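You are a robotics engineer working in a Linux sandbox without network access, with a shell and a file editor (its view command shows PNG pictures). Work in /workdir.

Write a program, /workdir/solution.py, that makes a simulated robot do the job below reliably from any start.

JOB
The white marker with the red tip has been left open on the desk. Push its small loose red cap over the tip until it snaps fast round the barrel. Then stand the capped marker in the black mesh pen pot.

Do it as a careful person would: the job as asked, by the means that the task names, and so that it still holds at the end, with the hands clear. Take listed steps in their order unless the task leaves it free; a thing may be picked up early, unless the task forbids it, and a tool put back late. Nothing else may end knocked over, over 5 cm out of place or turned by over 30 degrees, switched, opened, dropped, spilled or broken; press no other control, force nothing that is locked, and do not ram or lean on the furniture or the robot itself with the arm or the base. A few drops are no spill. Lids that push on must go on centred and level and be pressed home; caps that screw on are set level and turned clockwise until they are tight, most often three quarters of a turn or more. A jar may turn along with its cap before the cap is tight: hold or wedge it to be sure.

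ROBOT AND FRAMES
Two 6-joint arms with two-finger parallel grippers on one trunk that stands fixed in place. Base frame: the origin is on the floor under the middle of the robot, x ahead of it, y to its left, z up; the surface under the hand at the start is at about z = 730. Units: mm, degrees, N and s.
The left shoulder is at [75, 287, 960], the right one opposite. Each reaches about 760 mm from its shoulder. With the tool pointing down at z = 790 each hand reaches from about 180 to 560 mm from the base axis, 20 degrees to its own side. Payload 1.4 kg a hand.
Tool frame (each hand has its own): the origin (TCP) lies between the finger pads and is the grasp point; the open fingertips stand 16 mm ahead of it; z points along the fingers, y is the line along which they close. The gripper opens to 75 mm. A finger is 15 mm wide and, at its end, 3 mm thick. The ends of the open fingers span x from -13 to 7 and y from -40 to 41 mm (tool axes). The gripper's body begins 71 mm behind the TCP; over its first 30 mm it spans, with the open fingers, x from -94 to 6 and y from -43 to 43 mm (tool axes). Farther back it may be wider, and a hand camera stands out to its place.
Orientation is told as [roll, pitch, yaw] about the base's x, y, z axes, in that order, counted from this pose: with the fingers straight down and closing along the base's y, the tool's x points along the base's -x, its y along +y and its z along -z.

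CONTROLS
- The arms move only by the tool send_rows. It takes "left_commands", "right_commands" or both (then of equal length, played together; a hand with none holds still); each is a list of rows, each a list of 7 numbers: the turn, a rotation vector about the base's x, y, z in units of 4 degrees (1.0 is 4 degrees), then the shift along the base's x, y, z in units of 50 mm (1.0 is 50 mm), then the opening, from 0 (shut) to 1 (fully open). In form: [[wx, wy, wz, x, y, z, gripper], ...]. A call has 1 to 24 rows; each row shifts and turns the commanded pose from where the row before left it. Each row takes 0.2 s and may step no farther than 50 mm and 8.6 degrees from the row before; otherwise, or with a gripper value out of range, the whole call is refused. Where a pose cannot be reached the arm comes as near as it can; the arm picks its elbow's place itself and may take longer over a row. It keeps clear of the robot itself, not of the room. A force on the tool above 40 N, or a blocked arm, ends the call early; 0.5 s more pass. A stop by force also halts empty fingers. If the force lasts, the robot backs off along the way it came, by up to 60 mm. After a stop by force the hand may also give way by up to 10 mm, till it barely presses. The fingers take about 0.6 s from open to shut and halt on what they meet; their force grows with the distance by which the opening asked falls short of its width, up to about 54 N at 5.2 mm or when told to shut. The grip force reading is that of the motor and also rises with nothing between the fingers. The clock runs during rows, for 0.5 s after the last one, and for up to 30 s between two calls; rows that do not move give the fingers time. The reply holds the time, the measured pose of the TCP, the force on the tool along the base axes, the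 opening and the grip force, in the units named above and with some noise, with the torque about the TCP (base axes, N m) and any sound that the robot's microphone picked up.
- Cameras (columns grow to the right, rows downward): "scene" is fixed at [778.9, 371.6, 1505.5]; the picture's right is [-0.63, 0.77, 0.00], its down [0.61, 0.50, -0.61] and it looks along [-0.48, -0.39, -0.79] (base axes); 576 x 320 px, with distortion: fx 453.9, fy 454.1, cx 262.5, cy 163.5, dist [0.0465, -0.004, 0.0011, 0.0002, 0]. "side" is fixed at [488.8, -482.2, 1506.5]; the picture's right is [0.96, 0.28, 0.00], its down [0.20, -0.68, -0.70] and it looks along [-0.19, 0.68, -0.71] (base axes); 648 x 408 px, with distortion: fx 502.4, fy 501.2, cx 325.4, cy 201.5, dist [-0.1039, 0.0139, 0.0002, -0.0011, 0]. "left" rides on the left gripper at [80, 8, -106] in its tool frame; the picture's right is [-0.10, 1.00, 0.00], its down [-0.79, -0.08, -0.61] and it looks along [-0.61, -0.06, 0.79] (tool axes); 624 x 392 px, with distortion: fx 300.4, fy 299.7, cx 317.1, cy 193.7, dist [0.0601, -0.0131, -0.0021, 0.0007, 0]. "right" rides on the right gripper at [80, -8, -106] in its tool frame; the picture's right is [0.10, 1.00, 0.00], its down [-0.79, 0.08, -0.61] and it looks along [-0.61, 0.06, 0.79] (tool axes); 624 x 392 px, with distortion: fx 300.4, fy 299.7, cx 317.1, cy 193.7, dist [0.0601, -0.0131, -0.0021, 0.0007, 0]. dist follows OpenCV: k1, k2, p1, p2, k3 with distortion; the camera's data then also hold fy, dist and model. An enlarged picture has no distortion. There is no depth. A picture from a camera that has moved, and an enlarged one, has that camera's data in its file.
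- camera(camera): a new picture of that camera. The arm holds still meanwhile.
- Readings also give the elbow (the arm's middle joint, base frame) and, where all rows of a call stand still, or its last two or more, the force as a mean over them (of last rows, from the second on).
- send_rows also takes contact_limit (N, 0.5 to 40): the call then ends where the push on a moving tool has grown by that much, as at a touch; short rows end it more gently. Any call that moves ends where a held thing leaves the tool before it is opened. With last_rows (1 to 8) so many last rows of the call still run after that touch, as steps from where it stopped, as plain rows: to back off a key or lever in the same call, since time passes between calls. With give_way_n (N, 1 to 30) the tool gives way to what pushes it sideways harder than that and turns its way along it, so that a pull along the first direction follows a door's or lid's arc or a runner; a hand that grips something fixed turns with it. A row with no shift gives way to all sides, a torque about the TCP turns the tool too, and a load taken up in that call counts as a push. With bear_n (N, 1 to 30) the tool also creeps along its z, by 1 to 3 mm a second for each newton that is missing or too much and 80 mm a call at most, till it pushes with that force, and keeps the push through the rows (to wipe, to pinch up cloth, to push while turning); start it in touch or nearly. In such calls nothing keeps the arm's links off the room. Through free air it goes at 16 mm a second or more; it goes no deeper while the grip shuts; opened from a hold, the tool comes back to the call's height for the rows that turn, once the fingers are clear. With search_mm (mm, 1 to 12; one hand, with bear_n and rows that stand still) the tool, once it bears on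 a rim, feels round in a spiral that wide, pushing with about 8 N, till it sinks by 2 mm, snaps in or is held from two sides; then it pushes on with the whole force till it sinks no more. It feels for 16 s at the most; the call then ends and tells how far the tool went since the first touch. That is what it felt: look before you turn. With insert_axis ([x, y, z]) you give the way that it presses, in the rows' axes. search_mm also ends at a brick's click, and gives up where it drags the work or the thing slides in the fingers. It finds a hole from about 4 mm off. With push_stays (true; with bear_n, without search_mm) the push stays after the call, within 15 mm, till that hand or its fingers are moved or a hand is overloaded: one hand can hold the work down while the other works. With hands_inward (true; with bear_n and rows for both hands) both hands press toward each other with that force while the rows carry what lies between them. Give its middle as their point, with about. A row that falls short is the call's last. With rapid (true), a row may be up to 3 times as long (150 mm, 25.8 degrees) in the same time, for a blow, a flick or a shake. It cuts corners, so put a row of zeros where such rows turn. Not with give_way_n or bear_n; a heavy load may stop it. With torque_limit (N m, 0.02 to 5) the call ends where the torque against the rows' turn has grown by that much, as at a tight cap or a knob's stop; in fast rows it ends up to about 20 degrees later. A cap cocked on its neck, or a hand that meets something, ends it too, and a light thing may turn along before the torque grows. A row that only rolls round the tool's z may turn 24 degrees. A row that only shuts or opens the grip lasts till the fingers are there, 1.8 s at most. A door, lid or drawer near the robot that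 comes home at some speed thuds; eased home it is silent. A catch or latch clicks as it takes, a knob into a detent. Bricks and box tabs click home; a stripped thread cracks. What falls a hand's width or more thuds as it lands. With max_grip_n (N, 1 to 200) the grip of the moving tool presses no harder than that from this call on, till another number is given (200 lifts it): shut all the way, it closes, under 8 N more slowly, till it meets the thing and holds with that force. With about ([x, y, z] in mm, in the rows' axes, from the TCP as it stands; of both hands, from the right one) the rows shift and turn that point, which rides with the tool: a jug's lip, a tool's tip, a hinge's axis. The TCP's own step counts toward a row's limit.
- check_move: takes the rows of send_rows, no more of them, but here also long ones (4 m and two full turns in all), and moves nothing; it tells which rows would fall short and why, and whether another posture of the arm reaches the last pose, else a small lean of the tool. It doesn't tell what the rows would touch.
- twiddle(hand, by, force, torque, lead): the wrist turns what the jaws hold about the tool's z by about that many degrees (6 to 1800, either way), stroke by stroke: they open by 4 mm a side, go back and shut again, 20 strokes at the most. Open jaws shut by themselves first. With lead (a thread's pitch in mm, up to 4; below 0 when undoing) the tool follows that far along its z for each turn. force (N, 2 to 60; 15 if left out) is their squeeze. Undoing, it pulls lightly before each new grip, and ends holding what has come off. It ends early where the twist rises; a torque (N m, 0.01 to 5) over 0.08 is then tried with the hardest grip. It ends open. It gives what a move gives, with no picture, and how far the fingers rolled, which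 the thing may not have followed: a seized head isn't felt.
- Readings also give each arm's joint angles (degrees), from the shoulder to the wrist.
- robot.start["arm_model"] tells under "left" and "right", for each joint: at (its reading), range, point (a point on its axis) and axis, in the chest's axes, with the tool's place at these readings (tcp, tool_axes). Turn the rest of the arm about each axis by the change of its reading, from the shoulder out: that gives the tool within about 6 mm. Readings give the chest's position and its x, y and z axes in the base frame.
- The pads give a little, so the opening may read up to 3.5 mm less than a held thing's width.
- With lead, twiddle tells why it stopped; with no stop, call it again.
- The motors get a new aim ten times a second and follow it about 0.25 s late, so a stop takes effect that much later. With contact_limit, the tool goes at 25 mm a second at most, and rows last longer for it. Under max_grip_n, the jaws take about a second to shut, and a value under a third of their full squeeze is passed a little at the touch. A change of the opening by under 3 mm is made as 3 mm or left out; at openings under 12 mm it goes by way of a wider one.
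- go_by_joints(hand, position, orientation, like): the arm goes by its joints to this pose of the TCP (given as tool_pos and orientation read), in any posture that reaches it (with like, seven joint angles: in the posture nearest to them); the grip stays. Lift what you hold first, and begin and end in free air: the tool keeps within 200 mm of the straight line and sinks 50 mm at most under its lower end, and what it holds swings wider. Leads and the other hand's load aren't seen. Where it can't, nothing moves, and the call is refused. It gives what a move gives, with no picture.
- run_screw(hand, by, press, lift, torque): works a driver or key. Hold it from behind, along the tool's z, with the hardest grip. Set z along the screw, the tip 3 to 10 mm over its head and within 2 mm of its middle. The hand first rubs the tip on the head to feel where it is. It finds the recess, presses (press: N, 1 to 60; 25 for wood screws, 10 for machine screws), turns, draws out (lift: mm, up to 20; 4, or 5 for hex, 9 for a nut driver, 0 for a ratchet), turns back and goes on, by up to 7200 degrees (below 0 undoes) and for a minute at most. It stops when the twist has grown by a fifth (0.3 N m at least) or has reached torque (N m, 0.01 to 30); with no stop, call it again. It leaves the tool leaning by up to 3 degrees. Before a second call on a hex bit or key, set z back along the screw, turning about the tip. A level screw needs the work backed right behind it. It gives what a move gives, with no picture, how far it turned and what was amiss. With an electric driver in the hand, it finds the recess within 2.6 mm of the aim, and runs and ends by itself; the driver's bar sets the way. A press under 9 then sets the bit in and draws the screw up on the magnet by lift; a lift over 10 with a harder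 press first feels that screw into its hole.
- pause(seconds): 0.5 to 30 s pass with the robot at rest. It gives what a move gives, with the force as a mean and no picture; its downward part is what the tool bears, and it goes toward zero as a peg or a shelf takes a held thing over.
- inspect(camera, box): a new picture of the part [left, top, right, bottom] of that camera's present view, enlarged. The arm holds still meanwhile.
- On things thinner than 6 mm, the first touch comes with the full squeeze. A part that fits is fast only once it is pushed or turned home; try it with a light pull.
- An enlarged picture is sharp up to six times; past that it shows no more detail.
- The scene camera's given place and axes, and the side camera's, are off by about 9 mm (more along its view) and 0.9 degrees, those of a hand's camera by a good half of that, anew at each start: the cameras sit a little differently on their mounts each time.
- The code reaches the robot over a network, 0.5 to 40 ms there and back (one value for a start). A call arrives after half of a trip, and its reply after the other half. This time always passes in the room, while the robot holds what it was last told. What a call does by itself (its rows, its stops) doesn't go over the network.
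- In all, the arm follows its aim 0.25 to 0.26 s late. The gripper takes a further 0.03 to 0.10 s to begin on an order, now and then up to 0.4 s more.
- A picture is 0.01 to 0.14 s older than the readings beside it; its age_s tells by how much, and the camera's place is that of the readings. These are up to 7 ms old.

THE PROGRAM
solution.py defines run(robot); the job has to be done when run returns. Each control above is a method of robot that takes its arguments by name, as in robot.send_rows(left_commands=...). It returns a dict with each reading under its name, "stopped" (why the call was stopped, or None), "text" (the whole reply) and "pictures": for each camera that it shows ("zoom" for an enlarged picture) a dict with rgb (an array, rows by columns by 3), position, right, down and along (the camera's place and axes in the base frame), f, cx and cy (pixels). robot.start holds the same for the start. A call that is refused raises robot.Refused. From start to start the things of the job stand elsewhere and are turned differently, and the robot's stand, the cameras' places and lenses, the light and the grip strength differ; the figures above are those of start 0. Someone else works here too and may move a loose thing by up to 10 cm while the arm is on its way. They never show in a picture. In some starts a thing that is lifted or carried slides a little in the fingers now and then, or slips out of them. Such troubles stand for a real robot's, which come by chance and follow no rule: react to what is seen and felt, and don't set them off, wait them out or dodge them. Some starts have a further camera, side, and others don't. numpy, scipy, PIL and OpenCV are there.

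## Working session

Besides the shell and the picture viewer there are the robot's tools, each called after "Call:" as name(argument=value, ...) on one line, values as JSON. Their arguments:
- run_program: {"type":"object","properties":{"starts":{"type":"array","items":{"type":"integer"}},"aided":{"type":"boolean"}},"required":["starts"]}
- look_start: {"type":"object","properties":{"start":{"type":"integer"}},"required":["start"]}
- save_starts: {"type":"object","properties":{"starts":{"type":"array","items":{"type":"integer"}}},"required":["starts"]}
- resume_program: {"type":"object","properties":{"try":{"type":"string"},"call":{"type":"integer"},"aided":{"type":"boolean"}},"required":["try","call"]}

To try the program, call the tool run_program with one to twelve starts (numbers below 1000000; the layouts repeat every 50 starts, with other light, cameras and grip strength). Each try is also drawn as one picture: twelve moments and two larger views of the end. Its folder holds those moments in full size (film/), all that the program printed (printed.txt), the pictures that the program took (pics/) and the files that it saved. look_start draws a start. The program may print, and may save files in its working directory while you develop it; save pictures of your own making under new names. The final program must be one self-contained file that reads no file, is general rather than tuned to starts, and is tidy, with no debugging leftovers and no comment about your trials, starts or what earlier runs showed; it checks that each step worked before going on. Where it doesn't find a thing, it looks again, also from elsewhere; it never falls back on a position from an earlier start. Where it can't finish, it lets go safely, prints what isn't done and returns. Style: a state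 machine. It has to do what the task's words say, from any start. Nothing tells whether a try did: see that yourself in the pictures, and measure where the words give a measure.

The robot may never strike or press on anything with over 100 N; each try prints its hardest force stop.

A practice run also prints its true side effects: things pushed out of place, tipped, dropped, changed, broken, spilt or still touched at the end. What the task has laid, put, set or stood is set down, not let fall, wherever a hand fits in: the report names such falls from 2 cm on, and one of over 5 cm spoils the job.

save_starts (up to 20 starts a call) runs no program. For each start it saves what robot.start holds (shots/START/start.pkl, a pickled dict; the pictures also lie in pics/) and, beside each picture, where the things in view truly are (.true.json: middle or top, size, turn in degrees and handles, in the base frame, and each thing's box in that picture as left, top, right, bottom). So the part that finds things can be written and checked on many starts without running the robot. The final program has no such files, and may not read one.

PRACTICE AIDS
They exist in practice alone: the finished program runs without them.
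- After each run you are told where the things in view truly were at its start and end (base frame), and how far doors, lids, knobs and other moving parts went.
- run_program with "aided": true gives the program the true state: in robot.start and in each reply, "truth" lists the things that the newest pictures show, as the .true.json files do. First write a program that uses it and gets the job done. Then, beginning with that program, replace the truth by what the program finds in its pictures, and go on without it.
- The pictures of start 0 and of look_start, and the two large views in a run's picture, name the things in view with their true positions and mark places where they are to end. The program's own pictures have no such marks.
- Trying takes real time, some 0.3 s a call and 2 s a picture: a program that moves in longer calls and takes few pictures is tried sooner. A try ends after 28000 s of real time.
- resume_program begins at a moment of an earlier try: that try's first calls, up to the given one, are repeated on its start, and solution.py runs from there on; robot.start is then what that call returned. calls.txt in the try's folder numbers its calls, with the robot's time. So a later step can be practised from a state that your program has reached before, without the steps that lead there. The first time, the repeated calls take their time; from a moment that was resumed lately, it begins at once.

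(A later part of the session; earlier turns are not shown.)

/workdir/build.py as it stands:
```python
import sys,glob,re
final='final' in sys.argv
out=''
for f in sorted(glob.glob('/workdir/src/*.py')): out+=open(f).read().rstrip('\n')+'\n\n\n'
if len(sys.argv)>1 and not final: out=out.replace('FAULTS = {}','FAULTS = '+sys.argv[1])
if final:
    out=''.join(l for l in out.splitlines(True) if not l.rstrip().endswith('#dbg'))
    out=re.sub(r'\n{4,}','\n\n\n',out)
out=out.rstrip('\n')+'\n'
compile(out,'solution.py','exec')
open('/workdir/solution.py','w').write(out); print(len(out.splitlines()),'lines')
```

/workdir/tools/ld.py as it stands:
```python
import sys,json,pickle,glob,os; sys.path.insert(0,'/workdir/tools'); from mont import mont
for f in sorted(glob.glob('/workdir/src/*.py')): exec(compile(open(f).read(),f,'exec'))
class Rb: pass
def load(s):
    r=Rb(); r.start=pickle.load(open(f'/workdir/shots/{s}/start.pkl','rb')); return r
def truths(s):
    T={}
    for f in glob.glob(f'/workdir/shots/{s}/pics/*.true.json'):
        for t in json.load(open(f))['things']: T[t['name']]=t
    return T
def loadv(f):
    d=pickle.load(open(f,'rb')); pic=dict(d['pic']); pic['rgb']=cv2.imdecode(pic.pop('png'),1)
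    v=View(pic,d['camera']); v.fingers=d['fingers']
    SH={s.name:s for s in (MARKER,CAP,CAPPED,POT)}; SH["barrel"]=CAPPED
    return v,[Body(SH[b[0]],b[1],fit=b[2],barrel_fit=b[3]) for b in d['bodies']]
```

Call:
run_program(starts=[166,177,178,179,180,181,182,183,184,185,186,191])

```text
start 166: the program ran to its end; ended at 187 s after 158 calls; force stops 0; side effects: none; picture: runs/043_start166/film.png
truly, at the start (base frame, mm): marker middle [316.0, 29.0, 739.0], turned -90.0 degrees; pen pot middle [562.0, 169.0, 779.0], turned -101.0 degrees; marker cap middle [400.0, -132.0, 750.0], turned -90.0 degrees; ink pad lid middle [310.0, 290.0, 742.0], turned to -0.0 degrees (shut 0.0, open 170.0); dial middle [500.0, -70.0, 778.0], turned to 0.0 degrees (shut 0.0, open 355.0); ink pad middle [314.0, 290.0, 735.0], turned -90.0 degrees; kitchen timer middle [500.0, -70.0, 747.0], turned -90.0 degrees; headphones middle [350.0, -370.0, 767.0], turned -70.0 degrees; pencil middle [530.0, -250.0, 734.0], turned -80.0 degrees
truly, at the end (base frame, mm): marker middle [569.0, 166.0, 797.0], turned 166.0 degrees; pen pot middle [562.0, 169.0, 779.0], turned -101.0 degrees; marker cap middle [570.0, 165.0, 849.0], turned -63.0 degrees; dial middle [500.0, -70.0, 778.0], turned to 0.0 degrees (shut 0.0, open 355.0); kitchen timer middle [500.0, -70.0, 747.0], turned -90.0 degrees; pencil middle [530.0, -250.0, 734.0], turned -80.0 degrees; ink pad lid middle [310.0, 290.0, 742.0], turned to -0.0 degrees (shut 0.0, open 170.0); ink pad middle [314.0, 290.0, 735.0], turned -90.0 degrees; eraser middle [510.0, -330.0, 736.0], turned -65.0 degrees; hole punch lever middle [730.0, -191.0, 788.0], turned to -0.0 degrees (shut 0.0, open 16.0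); headphones middle [350.0, -370.0, 767.0], turned -70.0 degrees; stapler arm middle [711.0, -10.0, 771.0], turned to -0.0 degrees (shut 0.0, open 9.0); rubber stamp middle [700.0, 230.0, 769.0], turned 0.0 degrees; hole punch middle [740.0, -190.0, 749.0], turned -85.0 degrees; calculator middle [620.0, -400.0, 740.0], turned -98.0 degrees; stapler middle [710.0, -10.0, 746.0], turned -10.0 degrees
truly, parts that move: ink pad lid turns from 0 (shut) to 170 (open) degrees: -0 at the start, -0 to -0 on the way, -0 at the end; dial turns from 0 (shut) to 355 (open) degrees: 0 at the start, 0 to 0 on the way, 0 at the end; hole punch lever turns from 0 (shut) to 16 (open) degrees: -0 at the start, -0 to -0 on the way, -0 at the end; stapler arm turns from 0 (shut) to 9 (open) degrees: -0 at the start, -0 to -0 on the way, -0 at the end
Done: the capped marker stands in the pot.

start 177: the program ran to its end; ended at 284 s after 241 calls; force stops 0; side effects: none; picture: runs/043_start177/film.png
truly, at the start (base frame, mm): marker middle [317.0, 79.0, 739.0], turned -90.0 degrees; pen pot middle [551.0, 131.0, 779.0], turned -95.0 degrees; marker cap middle [400.0, -82.0, 750.0], turned -90.0 degrees; ink pad lid middle [310.0, 340.0, 742.0], turned to -0.0 degrees (shut 0.0, open 170.0); ink pad middle [314.0, 340.0, 735.0], turned -90.0 degrees; dial middle [500.0, -20.0, 778.0], turned to 0.0 degrees (shut 0.0, open 355.0); headphones middle [350.0, -320.0, 767.0], turned -70.0 degrees; kitchen timer middle [500.0, -20.0, 747.0], turned -90.0 degrees; pencil middle [530.0, -200.0, 734.0], turned -80.0 degrees; eraser middle [510.0, -280.0, 736.0], turned -65.0 degrees
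truly, at the end (base frame, mm): marker middle [558.0, 127.0, 797.0], turned 16.0 degrees; pen pot middle [551.0, 131.0, 779.0], turned -95.0 degrees; marker cap middle [560.0, 128.0, 849.0], turned 31.0 degrees; dial middle [500.0, -20.0, 778.0], turned to 0.0 degrees (shut 0.0, open 355.0); kitchen timer middle [500.0, -20.0, 747.0], turned -90.0 degrees; eraser middle [510.0, -280.0, 736.0], turned -65.0 degrees; headphones middle [350.0, -320.0, 767.0], turned -70.0 degrees; pencil middle [530.0, -200.0, 734.0], turned -80.0 degrees; ink pad lid middle [310.0, 340.0, 742.0], turned to -0.0 degrees (shut 0.0, open 170.0); ink pad middle [314.0, 340.0, 735.0], turned -90.0 degrees; calculator middle [620.0, -350.0, 740.0], turned -98.0 degrees; hole punch lever middle [730.0, -141.0, 788.0], turned to -0.0 degrees (shut 0.0, open 16.0); stapler arm middle [711.0, 40.0, 771.0], turned to -0.0 degrees (shut 0.0, open 9.0); loan card middle [450.0, -500.0, 730.0], turned -90.0 degrees; stapler middle [710.0, 40.0, 746.0], turned -10.0 degrees; hole punch middle [740.0, -140.0, 749.0], turned -85.0 degrees
truly, parts that move: ink pad lid turns from 0 (shut) to 170 (open) degrees: -0 at the start, -0 to -0 on the way, -0 at the end; dial turns from 0 (shut) to 355 (open) degrees: 0 at the start, 0 to 0 on the way, 0 at the end; hole punch lever turns from 0 (shut) to 16 (open) degrees: -0 at the start, -0 to -0 on the way, -0 at the end; stapler arm turns from 0 (shut) to 9 (open) degrees: -0 at the start, -0 to -0 on the way, -0 at the end
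Done: the capped marker stands in the pot.

start 178: the program ran to its end; ended at 179 s after 147 calls; force stops 0; side effects: none; picture: runs/043_start178/film.png
truly, at the start (base frame, mm): marker middle [367.0, 29.0, 739.0], turned -90.0 degrees; pen pot middle [684.0, 101.0, 779.0], turned -136.0 degrees; marker cap middle [450.0, -132.0, 750.0], turned -90.0 degrees; ink pad lid middle [360.0, 290.0, 742.0], turned to -0.0 degrees (shut 0.0, open 170.0); ink pad middle [364.0, 290.0, 735.0], turned -90.0 degrees; headphones middle [400.0, -370.0, 767.0], turned -70.0 degrees; dial middle [550.0, -70.0, 778.0], turned to 0.0 degrees (shut 0.0, open 355.0); kitchen timer middle [550.0, -70.0, 747.0], turned -90.0 degrees; pencil middle [580.0, -250.0, 734.0], turned -80.0 degrees; eraser middle [560.0, -330.0, 736.0], turned -65.0 degrees
truly, at the end (base frame, mm): marker middle [686.0, 101.0, 797.0], turned 39.0 degrees; pen pot middle [683.0, 101.0, 779.0], turned -136.0 degrees; dial middle [550.0, -70.0, 778.0], turned to 0.0 degrees (shut 0.0, open 355.0); marker cap middle [686.0, 99.0, 849.0], turned -101.0 degrees; kitchen timer middle [550.0, -70.0, 747.0], turned -90.0 degrees; headphones middle [400.0, -370.0, 767.0], turned -70.0 degrees; ink pad lid middle [360.0, 290.0, 742.0], turned to -0.0 degrees (shut 0.0, open 170.0); ink pad middle [364.0, 290.0, 735.0], turned -90.0 degrees; stapler arm middle [761.0, -10.0, 771.0], turned to -0.0 degrees (shut 0.0, open 9.0); pencil middle [580.0, -250.0, 734.0], turned -80.0 degrees; eraser middle [560.0, -330.0, 736.0], turned -65.0 degrees; stapler middle [760.0, -10.0, 746.0], turned -10.0 degrees; rubber stamp middle [750.0, 230.0, 769.0], turned 0.0 degrees; hole punch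 lever middle [780.0, -191.0, 788.0], turned to -0.0 degrees (shut 0.0, open 16.0)
truly, parts that move: ink pad lid turns from 0 (shut) to 170 (open) degrees: -0 at the start, -0 to -0 on the way, -0 at the end; dial turns from 0 (shut) to 355 (open) degrees: 0 at the start, 0 to 0 on the way, 0 at the end; hole punch lever turns from 0 (shut) to 16 (open) degrees: -0 at the start, -0 to -0 on the way, -0 at the end; stapler arm turns from 0 (shut) to 9 (open) degrees: -0 at the start, -0 to -0 on the way, -0 at the end
Done: the capped marker stands in the pot.

start 179: the program ran to its end; ended at 196 s after 179 calls; force stops 0; side effects: none; picture: runs/043_start179/film.png
truly, at the start (base frame, mm): marker middle [367.0, 79.0, 739.0], turned -90.0 degrees; pen pot middle [535.0, 189.0, 779.0], turned -24.0 degrees; marker cap middle [450.0, -82.0, 750.0], turned -90.0 degrees; ink pad lid middle [360.0, 340.0, 742.0], turned to -0.0 degrees (shut 0.0, open 170.0); ink pad middle [364.0, 340.0, 735.0], turned -90.0 degrees; dial middle [550.0, -20.0, 778.0], turned to 0.0 degrees (shut 0.0, open 355.0); kitchen timer middle [550.0, -20.0, 747.0], turned -90.0 degrees; headphones middle [400.0, -320.0, 767.0], turned -70.0 degrees; pencil middle [580.0, -200.0, 734.0], turned -80.0 degrees
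truly, at the end (base frame, mm): marker middle [542.0, 188.0, 797.0], turned 158.0 degrees; pen pot middle [535.0, 189.0, 779.0], turned -24.0 degrees; marker cap middle [543.0, 187.0, 849.0], turned -57.0 degrees; dial middle [550.0, -20.0, 778.0], turned to 0.0 degrees (shut 0.0, open 355.0); kitchen timer middle [550.0, -20.0, 747.0], turned -90.0 degrees; ink pad lid middle [360.0, 340.0, 742.0], turned to -0.0 degrees (shut 0.0, open 170.0); ink pad middle [364.0, 340.0, 735.0], turned -90.0 degrees; headphones middle [400.0, -320.0, 767.0], turned -70.0 degrees; stapler arm middle [761.0, 40.0, 771.0], turned to -0.0 degrees (shut 0.0, open 9.0); pencil middle [580.0, -200.0, 734.0], turned -80.0 degrees; rubber stamp middle [750.0, 280.0, 769.0], turned 0.0 degrees
truly, parts that move: ink pad lid turns from 0 (shut) to 170 (open) degrees: -0 at the start, -0 to -0 on the way, -0 at the end; dial turns from 0 (shut) to 355 (open) degrees: 0 at the start, 0 to 0 on the way, 0 at the end; hole punch lever turns from 0 (shut) to 16 (open) degrees: -0 at the start, -0 to -0 on the way, -0 at the end; stapler arm turns from 0 (shut) to 9 (open) degrees: -0 at the start, -0 to -0 on the way, -0 at the end
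Done: the capped marker stands in the pot.

start 180: the program ran to its end; ended at 206 s after 184 calls; force stops 0; side effects: none; picture: runs/043_start180/film.png
truly, at the start (base frame, mm): marker middle [366.0, 29.0, 739.0], turned -90.0 degrees; pen pot middle [565.0, 93.0, 779.0], turned -155.0 degrees; ink pad lid middle [360.0, 290.0, 742.0], turned to -0.0 degrees (shut 0.0, open 170.0); ink pad middle [364.0, 290.0, 735.0], turned -90.0 degrees; marker cap middle [450.0, -132.0, 750.0], turned -90.0 degrees; dial middle [550.0, -70.0, 778.0], turned to 0.0 degrees (shut 0.0, open 355.0); headphones middle [400.0, -370.0, 767.0], turned -70.0 degrees; kitchen timer middle [550.0, -70.0, 747.0], turned -90.0 degrees
truly, at the end (base frame, mm): marker middle [569.0, 93.0, 797.0], turned 75.0 degrees; pen pot middle [565.0, 93.0, 779.0], turned -155.0 degrees; marker cap middle [569.0, 91.0, 849.0], turned -89.0 degrees; dial middle [550.0, -70.0, 778.0], turned to 0.0 degrees (shut 0.0, open 355.0); kitchen timer middle [550.0, -70.0, 747.0], turned -90.0 degrees; ink pad lid middle [360.0, 290.0, 742.0], turned to -0.0 degrees (shut 0.0, open 170.0); headphones middle [400.0, -370.0, 767.0], turned -70.0 degrees; ink pad middle [364.0, 290.0, 735.0], turned -90.0 degrees; pencil middle [580.0, -250.0, 734.0], turned -80.0 degrees; eraser middle [560.0, -330.0, 736.0], turned -65.0 degrees
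truly, parts that move: ink pad lid turns from 0 (shut) to 170 (open) degrees: -0 at the start, -0 to -0 on the way, -0 at the end; dial turns from 0 (shut) to 355 (open) degrees: 0 at the start, 0 to 0 on the way, 0 at the end; hole punch lever turns from 0 (shut) to 16 (open) degrees: -0 at the start, -0 to -0 on the way, -0 at the end; stapler arm turns from 0 (shut) to 9 (open) degrees: -0 at the start, -0 to -0 on the way, -0 at the end
Done: the capped marker stands in the pot.

start 181: the program ran to its end; ended at 196 s after 173 calls; force stops 0; side effects: none; picture: runs/043_start181/film.png
truly, at the start (base frame, mm): marker middle [317.0, 29.0, 739.0], turned -90.0 degrees; pen pot middle [578.0, 140.0, 779.0], turned 21.0 degrees; marker cap middle [400.0, -132.0, 750.0], turned -90.0 degrees; ink pad lid middle [310.0, 290.0, 742.0], turned to -0.0 degrees (shut 0.0, open 170.0); ink pad middle [314.0, 290.0, 735.0], turned -90.0 degrees; dial middle [500.0, -70.0, 778.0], turned to 0.0 degrees (shut 0.0, open 355.0); kitchen timer middle [500.0, -70.0, 747.0], turned -90.0 degrees; headphones middle [350.0, -370.0, 767.0], turned -70.0 degrees; pencil middle [530.0, -250.0, 734.0], turned -80.0 degrees; desk bell middle [290.0, 510.0, 761.0], turned -90.0 degrees; eraser middle [510.0, -330.0, 736.0], turned -65.0 degrees
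truly, at the end (base frame, mm): marker middle [583.0, 136.0, 797.0], turned -116.0 degrees; pen pot middle [578.0, 140.0, 779.0], turned 21.0 degrees; marker cap middle [583.0, 135.0, 849.0], turned -68.0 degrees; dial middle [500.0, -70.0, 778.0], turned to 0.0 degrees (shut 0.0, open 355.0); kitchen timer middle [500.0, -70.0, 747.0], turned -90.0 degrees; pencil middle [530.0, -250.0, 734.0], turned -80.0 degrees; eraser middle [510.0, -330.0, 736.0], turned -65.0 degrees; ink pad lid middle [310.0, 290.0, 742.0], turned to -0.0 degrees (shut 0.0, open 170.0); ink pad middle [314.0, 290.0, 735.0], turned -90.0 degrees; hole punch lever middle [730.0, -191.0, 788.0], turned to -0.0 degrees (shut 0.0, open 16.0); headphones middle [350.0, -370.0, 767.0], turned -70.0 degrees; stapler arm middle [711.0, -10.0, 771.0], turned to -0.0 degrees (shut 0.0, open 9.0); hole punch middle [740.0, -190.0, 749.0], turned -85.0 degrees; calculator middle [620.0, -400.0, 740.0], turned -98.0 degrees; rubber stamp middle [700.0, 230.0, 769.0], turned 0.0 degrees; stapler middle [710.0, -10.0, 746.0], turned -10.0 degrees
truly, parts that move: ink pad lid turns from 0 (shut) to 170 (open) degrees: -0 at the start, -0 to -0 on the way, -0 at the end; dial turns from 0 (shut) to 355 (open) degrees: 0 at the start, 0 to 0 on the way, 0 at the end; hole punch lever turns from 0 (shut) to 16 (open) degrees: -0 at the start, -0 to -0 on the way, -0 at the end; stapler arm turns from 0 (shut) to 9 (open) degrees: -0 at the start, -0 to -0 on the way, -0 at the end
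Done: the capped marker stands in the pot.

start 182: the program ran to its end; ended at 181 s after 158 calls; force stops 0; side effects: none; picture: runs/043_start182/film.png
truly, at the start (base frame, mm): marker middle [366.0, 29.0, 739.0], turned -90.0 degrees; pen pot middle [628.0, 247.0, 779.0], turned -4.0 degrees; ink pad lid middle [360.0, 290.0, 742.0], turned to -0.0 degrees (shut 0.0, open 170.0); ink pad middle [364.0, 290.0, 735.0], turned -90.0 degrees; marker cap middle [450.0, -132.0, 750.0], turned -90.0 degrees; dial middle [550.0, -70.0, 778.0], turned to 0.0 degrees (shut 0.0, open 355.0); headphones middle [400.0, -370.0, 767.0], turned -70.0 degrees; kitchen timer middle [550.0, -70.0, 747.0], turned -90.0 degrees
truly, at the end (base frame, mm): marker middle [635.0, 248.0, 797.0], turned 63.0 degrees; pen pot middle [628.0, 247.0, 779.0], turned -4.0 degrees; marker cap middle [636.0, 247.0, 849.0], turned -60.0 degrees; dial middle [550.0, -70.0, 778.0], turned to 0.0 degrees (shut 0.0, open 355.0); ink pad lid middle [360.0, 290.0, 742.0], turned to -0.0 degrees (shut 0.0, open 170.0); kitchen timer middle [550.0, -70.0, 747.0], turned -90.0 degrees; ink pad middle [364.0, 290.0, 735.0], turned -90.0 degrees; pencil middle [580.0, -250.0, 734.0], turned -80.0 degrees; eraser middle [560.0, -330.0, 736.0], turned -65.0 degrees; rubber stamp middle [750.0, 230.0, 769.0], turned 0.0 degrees; hole punch lever middle [780.0, -191.0, 788.0], turned to -0.0 degrees (shut 0.0, open 16.0); headphones middle [400.0, -370.0, 767.0], turned -70.0 degrees; stapler arm middle [761.0, -10.0, 771.0], turned to -0.0 degrees (shut 0.0, open 9.0); hole punch middle [790.0, -190.0, 749.0], turned -85.0 degrees; calculator middle [670.0, -400.0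, 740.0], turned -98.0 degrees; stapler middle [760.0, -10.0, 746.0], turned -10.0 degrees
truly, parts that move: ink pad lid turns from 0 (shut) to 170 (open) degrees: -0 at the start, -0 to -0 on the way, -0 at the end; dial turns from 0 (shut) to 355 (open) degrees: 0 at the start, 0 to 0 on the way, 0 at the end; hole punch lever turns from 0 (shut) to 16 (open) degrees: -0 at the start, -0 to -0 on the way, -0 at the end; stapler arm turns from 0 (shut) to 9 (open) degrees: -0 at the start, -0 to -0 on the way, -0 at the end
Done: the capped marker stands in the pot.

start 183: the program ran to its end; ended at 181 s after 157 calls; force stops 0; side effects: none; picture: runs/043_start183/film.png
truly, at the start (base frame, mm): marker middle [367.0, 29.0, 739.0], turned -90.0 degrees; pen pot middle [569.0, 91.0, 779.0], turned 22.0 degrees; marker cap middle [450.0, -132.0, 750.0], turned -90.0 degrees; ink pad lid middle [360.0, 290.0, 742.0], turned to -0.0 degrees (shut 0.0, open 170.0); ink pad middle [364.0, 290.0, 735.0], turned -90.0 degrees; dial middle [550.0, -70.0, 778.0], turned to 0.0 degrees (shut 0.0, open 355.0); headphones middle [400.0, -370.0, 767.0], turned -70.0 degrees; kitchen timer middle [550.0, -70.0, 747.0], turned -90.0 degrees
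truly, at the end (base frame, mm): marker middle [578.0, 89.0, 797.0], turned 59.0 degrees; pen pot middle [569.0, 91.0, 779.0], turned 22.0 degrees; marker cap middle [578.0, 88.0, 849.0], turned -70.0 degrees; dial middle [550.0, -70.0, 778.0], turned to 0.0 degrees (shut 0.0, open 355.0); kitchen timer middle [550.0, -70.0, 747.0], turned -90.0 degrees; pencil middle [580.0, -250.0, 734.0], turned -80.0 degrees; ink pad lid middle [360.0, 290.0, 742.0], turned to -0.0 degrees (shut 0.0, open 170.0); ink pad middle [364.0, 290.0, 735.0], turned -90.0 degrees; eraser middle [560.0, -330.0, 736.0], turned -65.0 degrees; headphones middle [400.0, -370.0, 767.0], turned -70.0 degrees; hole punch lever middle [780.0, -191.0, 788.0], turned to -0.0 degrees (shut 0.0, open 16.0); stapler arm middle [761.0, -10.0, 771.0], turned to -0.0 degrees (shut 0.0, open 9.0); calculator middle [670.0, -400.0, 740.0], turned -98.0 degrees; hole punch middle [790.0, -190.0, 749.0], turned -85.0 degrees; stapler middle [760.0, -10.0, 746.0], turned -10.0 degrees
truly, parts that move: ink pad lid turns from 0 (shut) to 170 (open) degrees: -0 at the start, -0 to -0 on the way, -0 at the end; dial turns from 0 (shut) to 355 (open) degrees: 0 at the start, 0 to 0 on the way, 0 at the end; hole punch lever turns from 0 (shut) to 16 (open) degrees: -0 at the start, -0 to -0 on the way, -0 at the end; stapler arm turns from 0 (shut) to 9 (open) degrees: -0 at the start, -0 to -0 on the way, -0 at the end
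Done: the capped marker stands in the pot.

start 184: the program ran to its end; ended at 192 s after 170 calls; force stops 0; side effects: none; picture: runs/043_start184/film.png
truly, at the start (base frame, mm): marker middle [366.0, -21.0, 739.0], turned -90.0 degrees; pen pot middle [643.0, 39.0, 779.0], turned -112.0 degrees; marker cap middle [450.0, -182.0, 750.0], turned -90.0 degrees; ink pad lid middle [360.0, 240.0, 742.0], turned to -0.0 degrees (shut 0.0, open 170.0); ink pad middle [364.0, 240.0, 735.0], turned -90.0 degrees; dial middle [550.0, -120.0, 778.0], turned to 0.0 degrees (shut 0.0, open 355.0); headphones middle [400.0, -420.0, 767.0], turned -70.0 degrees; kitchen timer middle [550.0, -120.0, 747.0], turned -90.0 degrees; pencil middle [580.0, -300.0, 734.0], turned -80.0 degrees; eraser middle [560.0, -380.0, 736.0], turned -65.0 degrees
truly, at the end (base frame, mm): marker middle [648.0, 39.0, 797.0], turned -26.0 degrees; pen pot middle [643.0, 39.0, 779.0], turned -112.0 degrees; marker cap middle [649.0, 40.0, 849.0], turned 18.0 degrees; dial middle [550.0, -120.0, 778.0], turned to 0.0 degrees (shut 0.0, open 355.0); kitchen timer middle [550.0, -120.0, 747.0], turned -90.0 degrees; headphones middle [400.0, -420.0, 767.0], turned -70.0 degrees; pencil middle [580.0, -300.0, 734.0], turned -80.0 degrees; eraser middle [560.0, -380.0, 736.0], turned -65.0 degrees; ink pad lid middle [360.0, 240.0, 742.0], turned to -0.0 degrees (shut 0.0, open 170.0); ink pad middle [364.0, 240.0, 735.0], turned -90.0 degrees; stapler arm middle [761.0, -60.0, 771.0], turned to -0.0 degrees (shut 0.0, open 9.0); calculator middle [670.0, -450.0, 740.0], turned -98.0 degrees; hole punch lever middle [780.0, -241.0, 788.0], turned to -0.0 degrees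 (shut 0.0, open 16.0); stapler middle [760.0, -60.0, 746.0], turned -10.0 degrees; rubber stamp middle [750.0, 180.0, 769.0], turned 0.0 degrees; loan card middle [500.0, -600.0, 730.0], turned -90.0 degrees
truly, parts that move: ink pad lid turns from 0 (shut) to 170 (open) degrees: -0 at the start, -0 to -0 on the way, -0 at the end; dial turns from 0 (shut) to 355 (open) degrees: 0 at the start, 0 to 0 on the way, 0 at the end; hole punch lever turns from 0 (shut) to 16 (open) degrees: -0 at the start, -0 to -0 on the way, -0 at the end; stapler arm turns from 0 (shut) to 9 (open) degrees: -0 at the start, -0 to -0 on the way, -0 at the end; top desk drawer slides from 0 (shut) to 525 (open) mm: 0 at the start, 0 to 0 on the way, 0 at the end
Done: the capped marker stands in the pot.

start 185: the program ran to its end; ended at 192 s after 166 calls; force stops 0; side effects: none; picture: runs/043_start185/film.png
truly, at the start (base frame, mm): marker middle [366.0, -21.0, 739.0], turned -90.0 degrees; pen pot middle [603.0, 4.0, 779.0], turned -84.0 degrees; marker cap middle [450.0, -182.0, 750.0], turned -90.0 degrees; headphones middle [400.0, -420.0, 767.0], turned -70.0 degrees; ink pad lid middle [360.0, 240.0, 742.0], turned to -0.0 degrees (shut 0.0, open 170.0); ink pad middle [364.0, 240.0, 735.0], turned -90.0 degrees; dial middle [550.0, -120.0, 778.0], turned to 0.0 degrees (shut 0.0, open 355.0); kitchen timer middle [550.0, -120.0, 747.0], turned -90.0 degrees; pencil middle [580.0, -300.0, 734.0], turned -80.0 degrees; eraser middle [560.0, -380.0, 736.0], turned -65.0 degrees
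truly, at the end (base frame, mm): marker middle [610.0, 3.0, 797.0], turned -170.0 degrees; pen pot middle [603.0, 4.0, 779.0], turned -84.0 degrees; marker cap middle [611.0, 2.0, 849.0], turned -74.0 degrees; dial middle [550.0, -120.0, 778.0], turned to 0.0 degrees (shut 0.0, open 355.0); kitchen timer middle [550.0, -120.0, 747.0], turned -90.0 degrees; pencil middle [580.0, -300.0, 734.0], turned -80.0 degrees; headphones middle [400.0, -420.0, 767.0], turned -70.0 degrees; eraser middle [560.0, -380.0, 736.0], turned -65.0 degrees; ink pad lid middle [360.0, 240.0, 742.0], turned to -0.0 degrees (shut 0.0, open 170.0); ink pad middle [364.0, 240.0, 735.0], turned -90.0 degrees; hole punch lever middle [780.0, -241.0, 788.0], turned to -0.0 degrees (shut 0.0, open 16.0); calculator middle [670.0, -450.0, 740.0], turned -98.0 degrees; stapler arm middle [761.0, -60.0, 771.0], turned to -0.0 degrees (shut 0.0, open 9.0); hole punch middle [790.0, -240.0, 749.0], turned -85.0 degrees
truly, parts that move: ink pad lid turns from 0 (shut) to 170 (open) degrees: -0 at the start, -0 to -0 on the way, -0 at the end; dial turns from 0 (shut) to 355 (open) degrees: 0 at the start, 0 to 0 on the way, 0 at the end; hole punch lever turns from 0 (shut) to 16 (open) degrees: -0 at the start, -0 to -0 on the way, -0 at the end; stapler arm turns from 0 (shut) to 9 (open) degrees: -0 at the start, -0 to -0 on the way, -0 at the end
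Done: the capped marker stands in the pot.

start 186: the program ran to its end; ended at 229 s after 213 calls; force stops 0; side effects: none; picture: runs/043_start186/film.png
truly, at the start (base frame, mm): marker middle [417.0, 29.0, 739.0], turned -90.0 degrees; pen pot middle [640.0, 238.0, 779.0], turned 2.0 degrees; ink pad lid middle [410.0, 290.0, 742.0], turned to -0.0 degrees (shut 0.0, open 170.0); ink pad middle [414.0, 290.0, 735.0], turned -90.0 degrees; marker cap middle [500.0, -132.0, 750.0], turned -90.0 degrees; dial middle [600.0, -70.0, 778.0], turned to 0.0 degrees (shut 0.0, open 355.0); kitchen timer middle [600.0, -70.0, 747.0], turned -90.0 degrees; headphones middle [450.0, -370.0, 767.0], turned -70.0 degrees
truly, at the end (base frame, mm): marker middle [648.0, 238.0, 797.0], turned 73.0 degrees; pen pot middle [640.0, 238.0, 779.0], turned 2.0 degrees; marker cap middle [649.0, 237.0, 849.0], turned -53.0 degrees; dial middle [600.0, -70.0, 778.0], turned to 0.0 degrees (shut 0.0, open 355.0); ink pad lid middle [410.0, 290.0, 742.0], turned to -0.0 degrees (shut 0.0, open 170.0); ink pad middle [414.0, 290.0, 735.0], turned -90.0 degrees; kitchen timer middle [600.0, -70.0, 747.0], turned -90.0 degrees; pencil middle [630.0, -250.0, 734.0], turned -80.0 degrees; headphones middle [450.0, -370.0, 767.0], turned -70.0 degrees; eraser middle [610.0, -330.0, 736.0], turned -65.0 degrees; hole punch lever middle [830.0, -191.0, 788.0], turned to -0.0 degrees (shut 0.0, open 16.0); rubber stamp middle [800.0, 230.0, 769.0], turned 0.0 degrees; calculator middle [720.0, -400.0, 740.0], turned -98.0 degrees; stapler arm middle [811.0, -10.0, 771.0], turned to -0.0 degrees (shut 0.0, open 9.0); hole punch middle [840.0, -190.0, 749.0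], turned -85.0 degrees; desk bell middle [390.0, 510.0, 761.0], turned -90.0 degrees
truly, parts that move: ink pad lid turns from 0 (shut) to 170 (open) degrees: -0 at the start, -0 to -0 on the way, -0 at the end; dial turns from 0 (shut) to 355 (open) degrees: 0 at the start, 0 to 0 on the way, 0 at the end; hole punch lever turns from 0 (shut) to 16 (open) degrees: -0 at the start, -0 to -0 on the way, -0 at the end; stapler arm turns from 0 (shut) to 9 (open) degrees: -0 at the start, -0 to -0 on the way, -0 at the end; top desk drawer slides from 0 (shut) to 525 (open) mm: 0 at the start, 0 to 0 on the way, 0 at the end
Done: the capped marker stands in the pot.

start 191: the program ran to its end; ended at 174 s after 139 calls; force stops 0; side effects: none; picture: runs/043_start191/film.png
truly, at the start (base frame, mm): marker middle [366.0, -21.0, 739.0], turned -90.0 degrees; pen pot middle [477.0, 80.0, 779.0], turned 146.0 degrees; marker cap middle [450.0, -182.0, 750.0], turned -90.0 degrees; ink pad lid middle [360.0, 240.0, 742.0], turned to -0.0 degrees (shut 0.0, open 170.0); ink pad middle [364.0, 240.0, 735.0], turned -90.0 degrees; dial middle [550.0, -120.0, 778.0], turned to 0.0 degrees (shut 0.0, open 355.0); kitchen timer middle [550.0, -120.0, 747.0], turned -90.0 degrees; headphones middle [400.0, -420.0, 767.0], turned -70.0 degrees; pencil middle [580.0, -300.0, 734.0], turned -80.0 degrees
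truly, at the end (base frame, mm): marker middle [486.0, 79.0, 797.0], turned 64.0 degrees; pen pot middle [477.0, 80.0, 779.0], turned 146.0 degrees; marker cap middle [487.0, 77.0, 849.0], turned -71.0 degrees; ink pad lid middle [360.0, 240.0, 742.0], turned to -0.0 degrees (shut 0.0, open 170.0); ink pad middle [364.0, 240.0, 735.0], turned -90.0 degrees; dial middle [550.0, -120.0, 778.0], turned to 0.0 degrees (shut 0.0, open 355.0); kitchen timer middle [550.0, -120.0, 747.0], turned -90.0 degrees; headphones middle [400.0, -420.0, 767.0], turned -70.0 degrees
truly, parts that move: ink pad lid turns from 0 (shut) to 170 (open) degrees: -0 at the start, -0 to -0 on the way, -0 at the end; dial turns from 0 (shut) to 355 (open) degrees: 0 at the start, 0 to 0 on the way, 0 at the end; hole punch lever turns from 0 (shut) to 16 (open) degrees: -0 at the start, -0 to -0 on the way, -0 at the end; stapler arm turns from 0 (shut) to 9 (open) degrees: -0 at the start, -0 to -0 on the way, -0 at the end
Done: the capped marker stands in the pot.
```

```bash
cd /workdir && python3 tools/rep.py 12 | cut -c1-200; python3 tools/slips.py '043*'; grep -h lifting runs/043*/log.txt | awk '{printf "%s; ", $0}' | sed 's/lifting//g' | cut -c1-1500
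```

```text
043_start166 | Done | sight [0.0, 0.79] joint [0.92, 0.89] snap 10.0 pot 0.92 0.89 0.91 0.85 0.92 0.82  over ri0.97/0 sc0.9/1 si0.91/-3 | left 0.96 [ 12.  -2. 116.] 2
     take_marker SETBACK the marker is no longer where it was seen
043_start177 | Done | sight [0.0, 0.9] joint [0.84, 0.9] snap 10.0 pot 0.73 0.91 0.88 0.71 0.82 0.81  over ri0.77/6 sc0.9/6 si0.63/3 | left 0.98 [ 11.  -3. 117.] 3
     take_marker SETBACK the marker is no longer where it was seen
     take_capped STOP stopped in row 9 (left hand): the held thing left the tool; the commanded pose is now the measured one
     take_capped SETBACK the capped marker slipped out of the fingers
     take_capped STOP stopped in row 9 (left hand): the held thing left the tool; the commanded pose is now the measured one
     take_capped SETBACK the capped marker slipped out of the fingers
043_start178 | Done | sight [0.88, 0.92] joint [0.9, 0.83] snap 13.0 pot 0.87 0.85 0.88 0.81 0.74 0.81  over ri0.97/1 sc0.93/1 si0.84/-3 | left 0.96 [  7.   0. 116.] 3
043_start179 | Done | sight [0.0, 0.79] joint [0.9, 0.91, 0.91] snap 13.0 pot 0.87 0.91 0.87 0.7 0.85 0.79  over ri0.82/-1 sc0.79/-3 si0.95/0 | left 0.92 [ 14.   0. 115.] 3
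     take_marker SETBACK the marker is no longer where it was seen
043_start180 | Done | sight [0.0, 0.56] joint [0.91, 0.9] snap 10.0 pot 0.88 0.8 0.91 0.8 0.88 0.86  over ri1.0/6 sc0.84/5 si0.98/9 ri1.0/1 sc0.82/-2 si0.98/1 | left 0.96 [  8.  -1. 117.] 6
     take_marker SETBACK the marker is no longer where it was seen
     line_up SETBACK the tip was not seen in front of the cap
     take_capped SHORT 22 [  4.  -1. -22.] [ 53.7  38.5  87.2  56.3 105.6 -85.2]
043_start181 | Done | sight [0.0, 0.83] joint [0.91, 0.9, 0.9, 0.9] snap 13.0 pot 0.89 0.87 0.87 0.81 0.68 0.81  over ri1.0/9 sc0.87/0 si0.87/-11 ri0.99/0 sc0.85/-2 si0.87/1 | left 0.98 [ 10.  -3. 116
     take_marker SETBACK the marker is no longer where it was seen
043_start182 | Done | sight [0.91, 0.92] joint [0.93, 0.94, 0.97] snap 10.0 pot 0.77 0.9 0.73 0.75 0.74 0.82 0.68  over ri0.93/11 sc0.74/3 ri0.89/0 sc0.94/0 | left 0.77 [ 11.   2. 116.] 4 ; right 0.65
043_start183 | Done | sight [0.83, 0.86] joint [0.81, 0.89, 0.94] snap 10.0 pot 0.89 0.9 0.87 0.79 0.79 0.82  over ri1.0/5 sc0.71/2 si0.86/-3 | left 0.88 [ 10.  -2. 118.] 6
043_start184 | Done | sight [0.75, 0.88] joint [0.94, 0.97] snap 10.0 pot 0.9 0.89 0.88 0.79 0.82 0.78  over ri0.99/0 sc0.96/12 si0.8/-10 ri1.0/-1 sc1.0/-1 si0.73/0 | left 0.88 [ 11.  -1. 116.] 5
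     turn_round SHORT 23 [ -9.   8. -20.] [40.  50.6 63.3 67.9 90.2 75.5]
     take_capped SHORT 23 [ -4.   4. -23.] [ 57.4  60.6  49.4  73.1 108.9 -86.9]
043_start185 | Done | sight [0.0, 0.89] joint [0.82, 0.85] snap 13.0 pot 0.82 0.9 0.86 0.74 0.77 0.8  over ri0.75/0 sc0.8/3 si0.72/1 | left 0.9 [ 11.  -2. 117.] 3
     take_marker SETBACK the marker is no longer where it was seen
043_start186 | Done | sight [0.85, 0.85] joint [0.83, 0.89] snap 10.0 pot 0.7 0.78 0.82 0.71 0.88 0.77  over ri0.99/10 sc0.98/-7 si0.94/8 ri0.99/0 sc0.98/-4 si1.0/-1 | left 0.9 [ 13.   2. 116.] 3
     take_capped STOP stopped in row 8 (left hand): the held thing left the tool; the commanded pose is now the measured one
     take_capped SETBACK the capped marker slipped out of the fingers
     take_capped STOP stopped in row 9 (left hand): the held thing left the tool; the commanded pose is now the measured one
     take_capped SETBACK the capped marker slipped out of the fingers
043_start191 | Done | sight [0.88, 0.89] joint [0.95, 0.98] snap 13.0 pot 0.79 0.85 0.89 0.78 0.79 0.83  over ri1.0/8 sc0.87/-8 si0.83/9 ri1.0/-1 sc0.83/0 si0.74/-2 | left 0.9 [ 17.  -2. 114.] 9
     turn_round SHORT 24 [ -3.   4. -23.] [46.8 48.2 67.4 64.9 97.8 76.9]
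043_start177 take_capped row 9 ( held0 thud0 from [73. -2.] az 69 -> [93. -3.] az 62 went [20. -1.]
043_start177 take_capped row 9 ( held0 thud0 from [52. -2.] az -151 -> [ 94. -45.] az -147 went [ 42. -43.]
043_start186 take_capped row 8 ( held0 thud0 from [-10.  24.] az -150 -> [ 54. -20.] az -147 went [ 64. -44.]
043_start186 take_capped row 9 ( held0 thud0 from [ 45. -12.] az -147 -> [57. 33.] az -148 went [12. 45.]
 [ -0.   0. 120.] [ 401. -133.  747.];  [ 54.   0. 115.] [356. 121. 741.];  [ 44.   0. 111.] [366.  11. 748.];  [  0.  -0. 117.] [402. -79. 749.];  [110.   0. 109.] [256. -12. 747.];  [ 32.   0. 112.] [381.  64. 749.];  [ 14.   0. 120.] [399.  70. 738.];  [ 52.   0. 124.] [361.  64. 734.];  [  7.   0. 123.] [405.  28. 734.];  [  0.  -0. 120.] [ 447. -131.  747.];  [ 65.  -0. 118.] [362.  21. 740.];  [ 78.  -0. 118.] [398.  18. 739.];  [  0.  -0. 113.] [450. -76. 754.];  [110.  -0. 116.] [284.  43. 739.];  [ 58.  -0. 114.] [394.  84. 742.];  [ -0.   0. 113.] [ 451. -124.  753.];  [ -0.  -0. 125.] [434.  57. 735.];  [ 10.  -0. 125.] [398.  60. 734.];  [ -0.  -0. 115.] [ 395. -127.  752.];  [110.   0. 113.] [257. -46. 744.];  [ 44.   0. 117.] [373.  48. 739.];  [  0.  -0. 120.] [ 448. -135.  746.];  [ 63.   0. 118.] [367.  38. 740.];  [ 42.   0. 125.] [418.   6. 733.];  [  0.  -0. 117.] [ 451. -129.  749.];  [ 71.   0. 119.] [364.  24. 738.];  [ 36.   0. 116.] [414.  32. 741.];  [ -0.   0. 118.] [ 447. -181.  749.];  [  9.  -0. 120.] [367. -17. 738.];  [ 41.  -0. 117.] [410. -31. 739.];  [  0.  -0. 117.] [ 453. -179.  749.];  [ 50.   0. 114.] [296. -56. 742.];  [ 66.   0. 112.] [389. -16. 744.];  [ -0.   0. 115.] [ 502. -128.  751.];  [ 20.   0. 117.] [414.  19. 740.];  [110.   0. 112.] [415.  38. 745.];  [ 40.   0. 112.] [470.   2. 746.];  [ 53.   0. 108.]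 [472.  55. 748.];  [ -0.   0. 119.] [ 446. -180.  748.];  [ 63.  -0. 120.] [364. -22. 739.];  [106.  -0. 126.] [366. -30. 7
```

```bash
cd /workdir && cp solution.py solution_dev_043.py && python3 build.py final && wc -l solution.py && python3 tools/lint.py; awk 'length>120' solution.py; grep -nE "dbg|note\(|show\(|truth|pickle|time\.|open\(" solution.py; python3 -c "import solution; print('ok')"
```

```text
1686 lines
1686 solution.py
long outline 36
long carry_to_pot 34
ok
```

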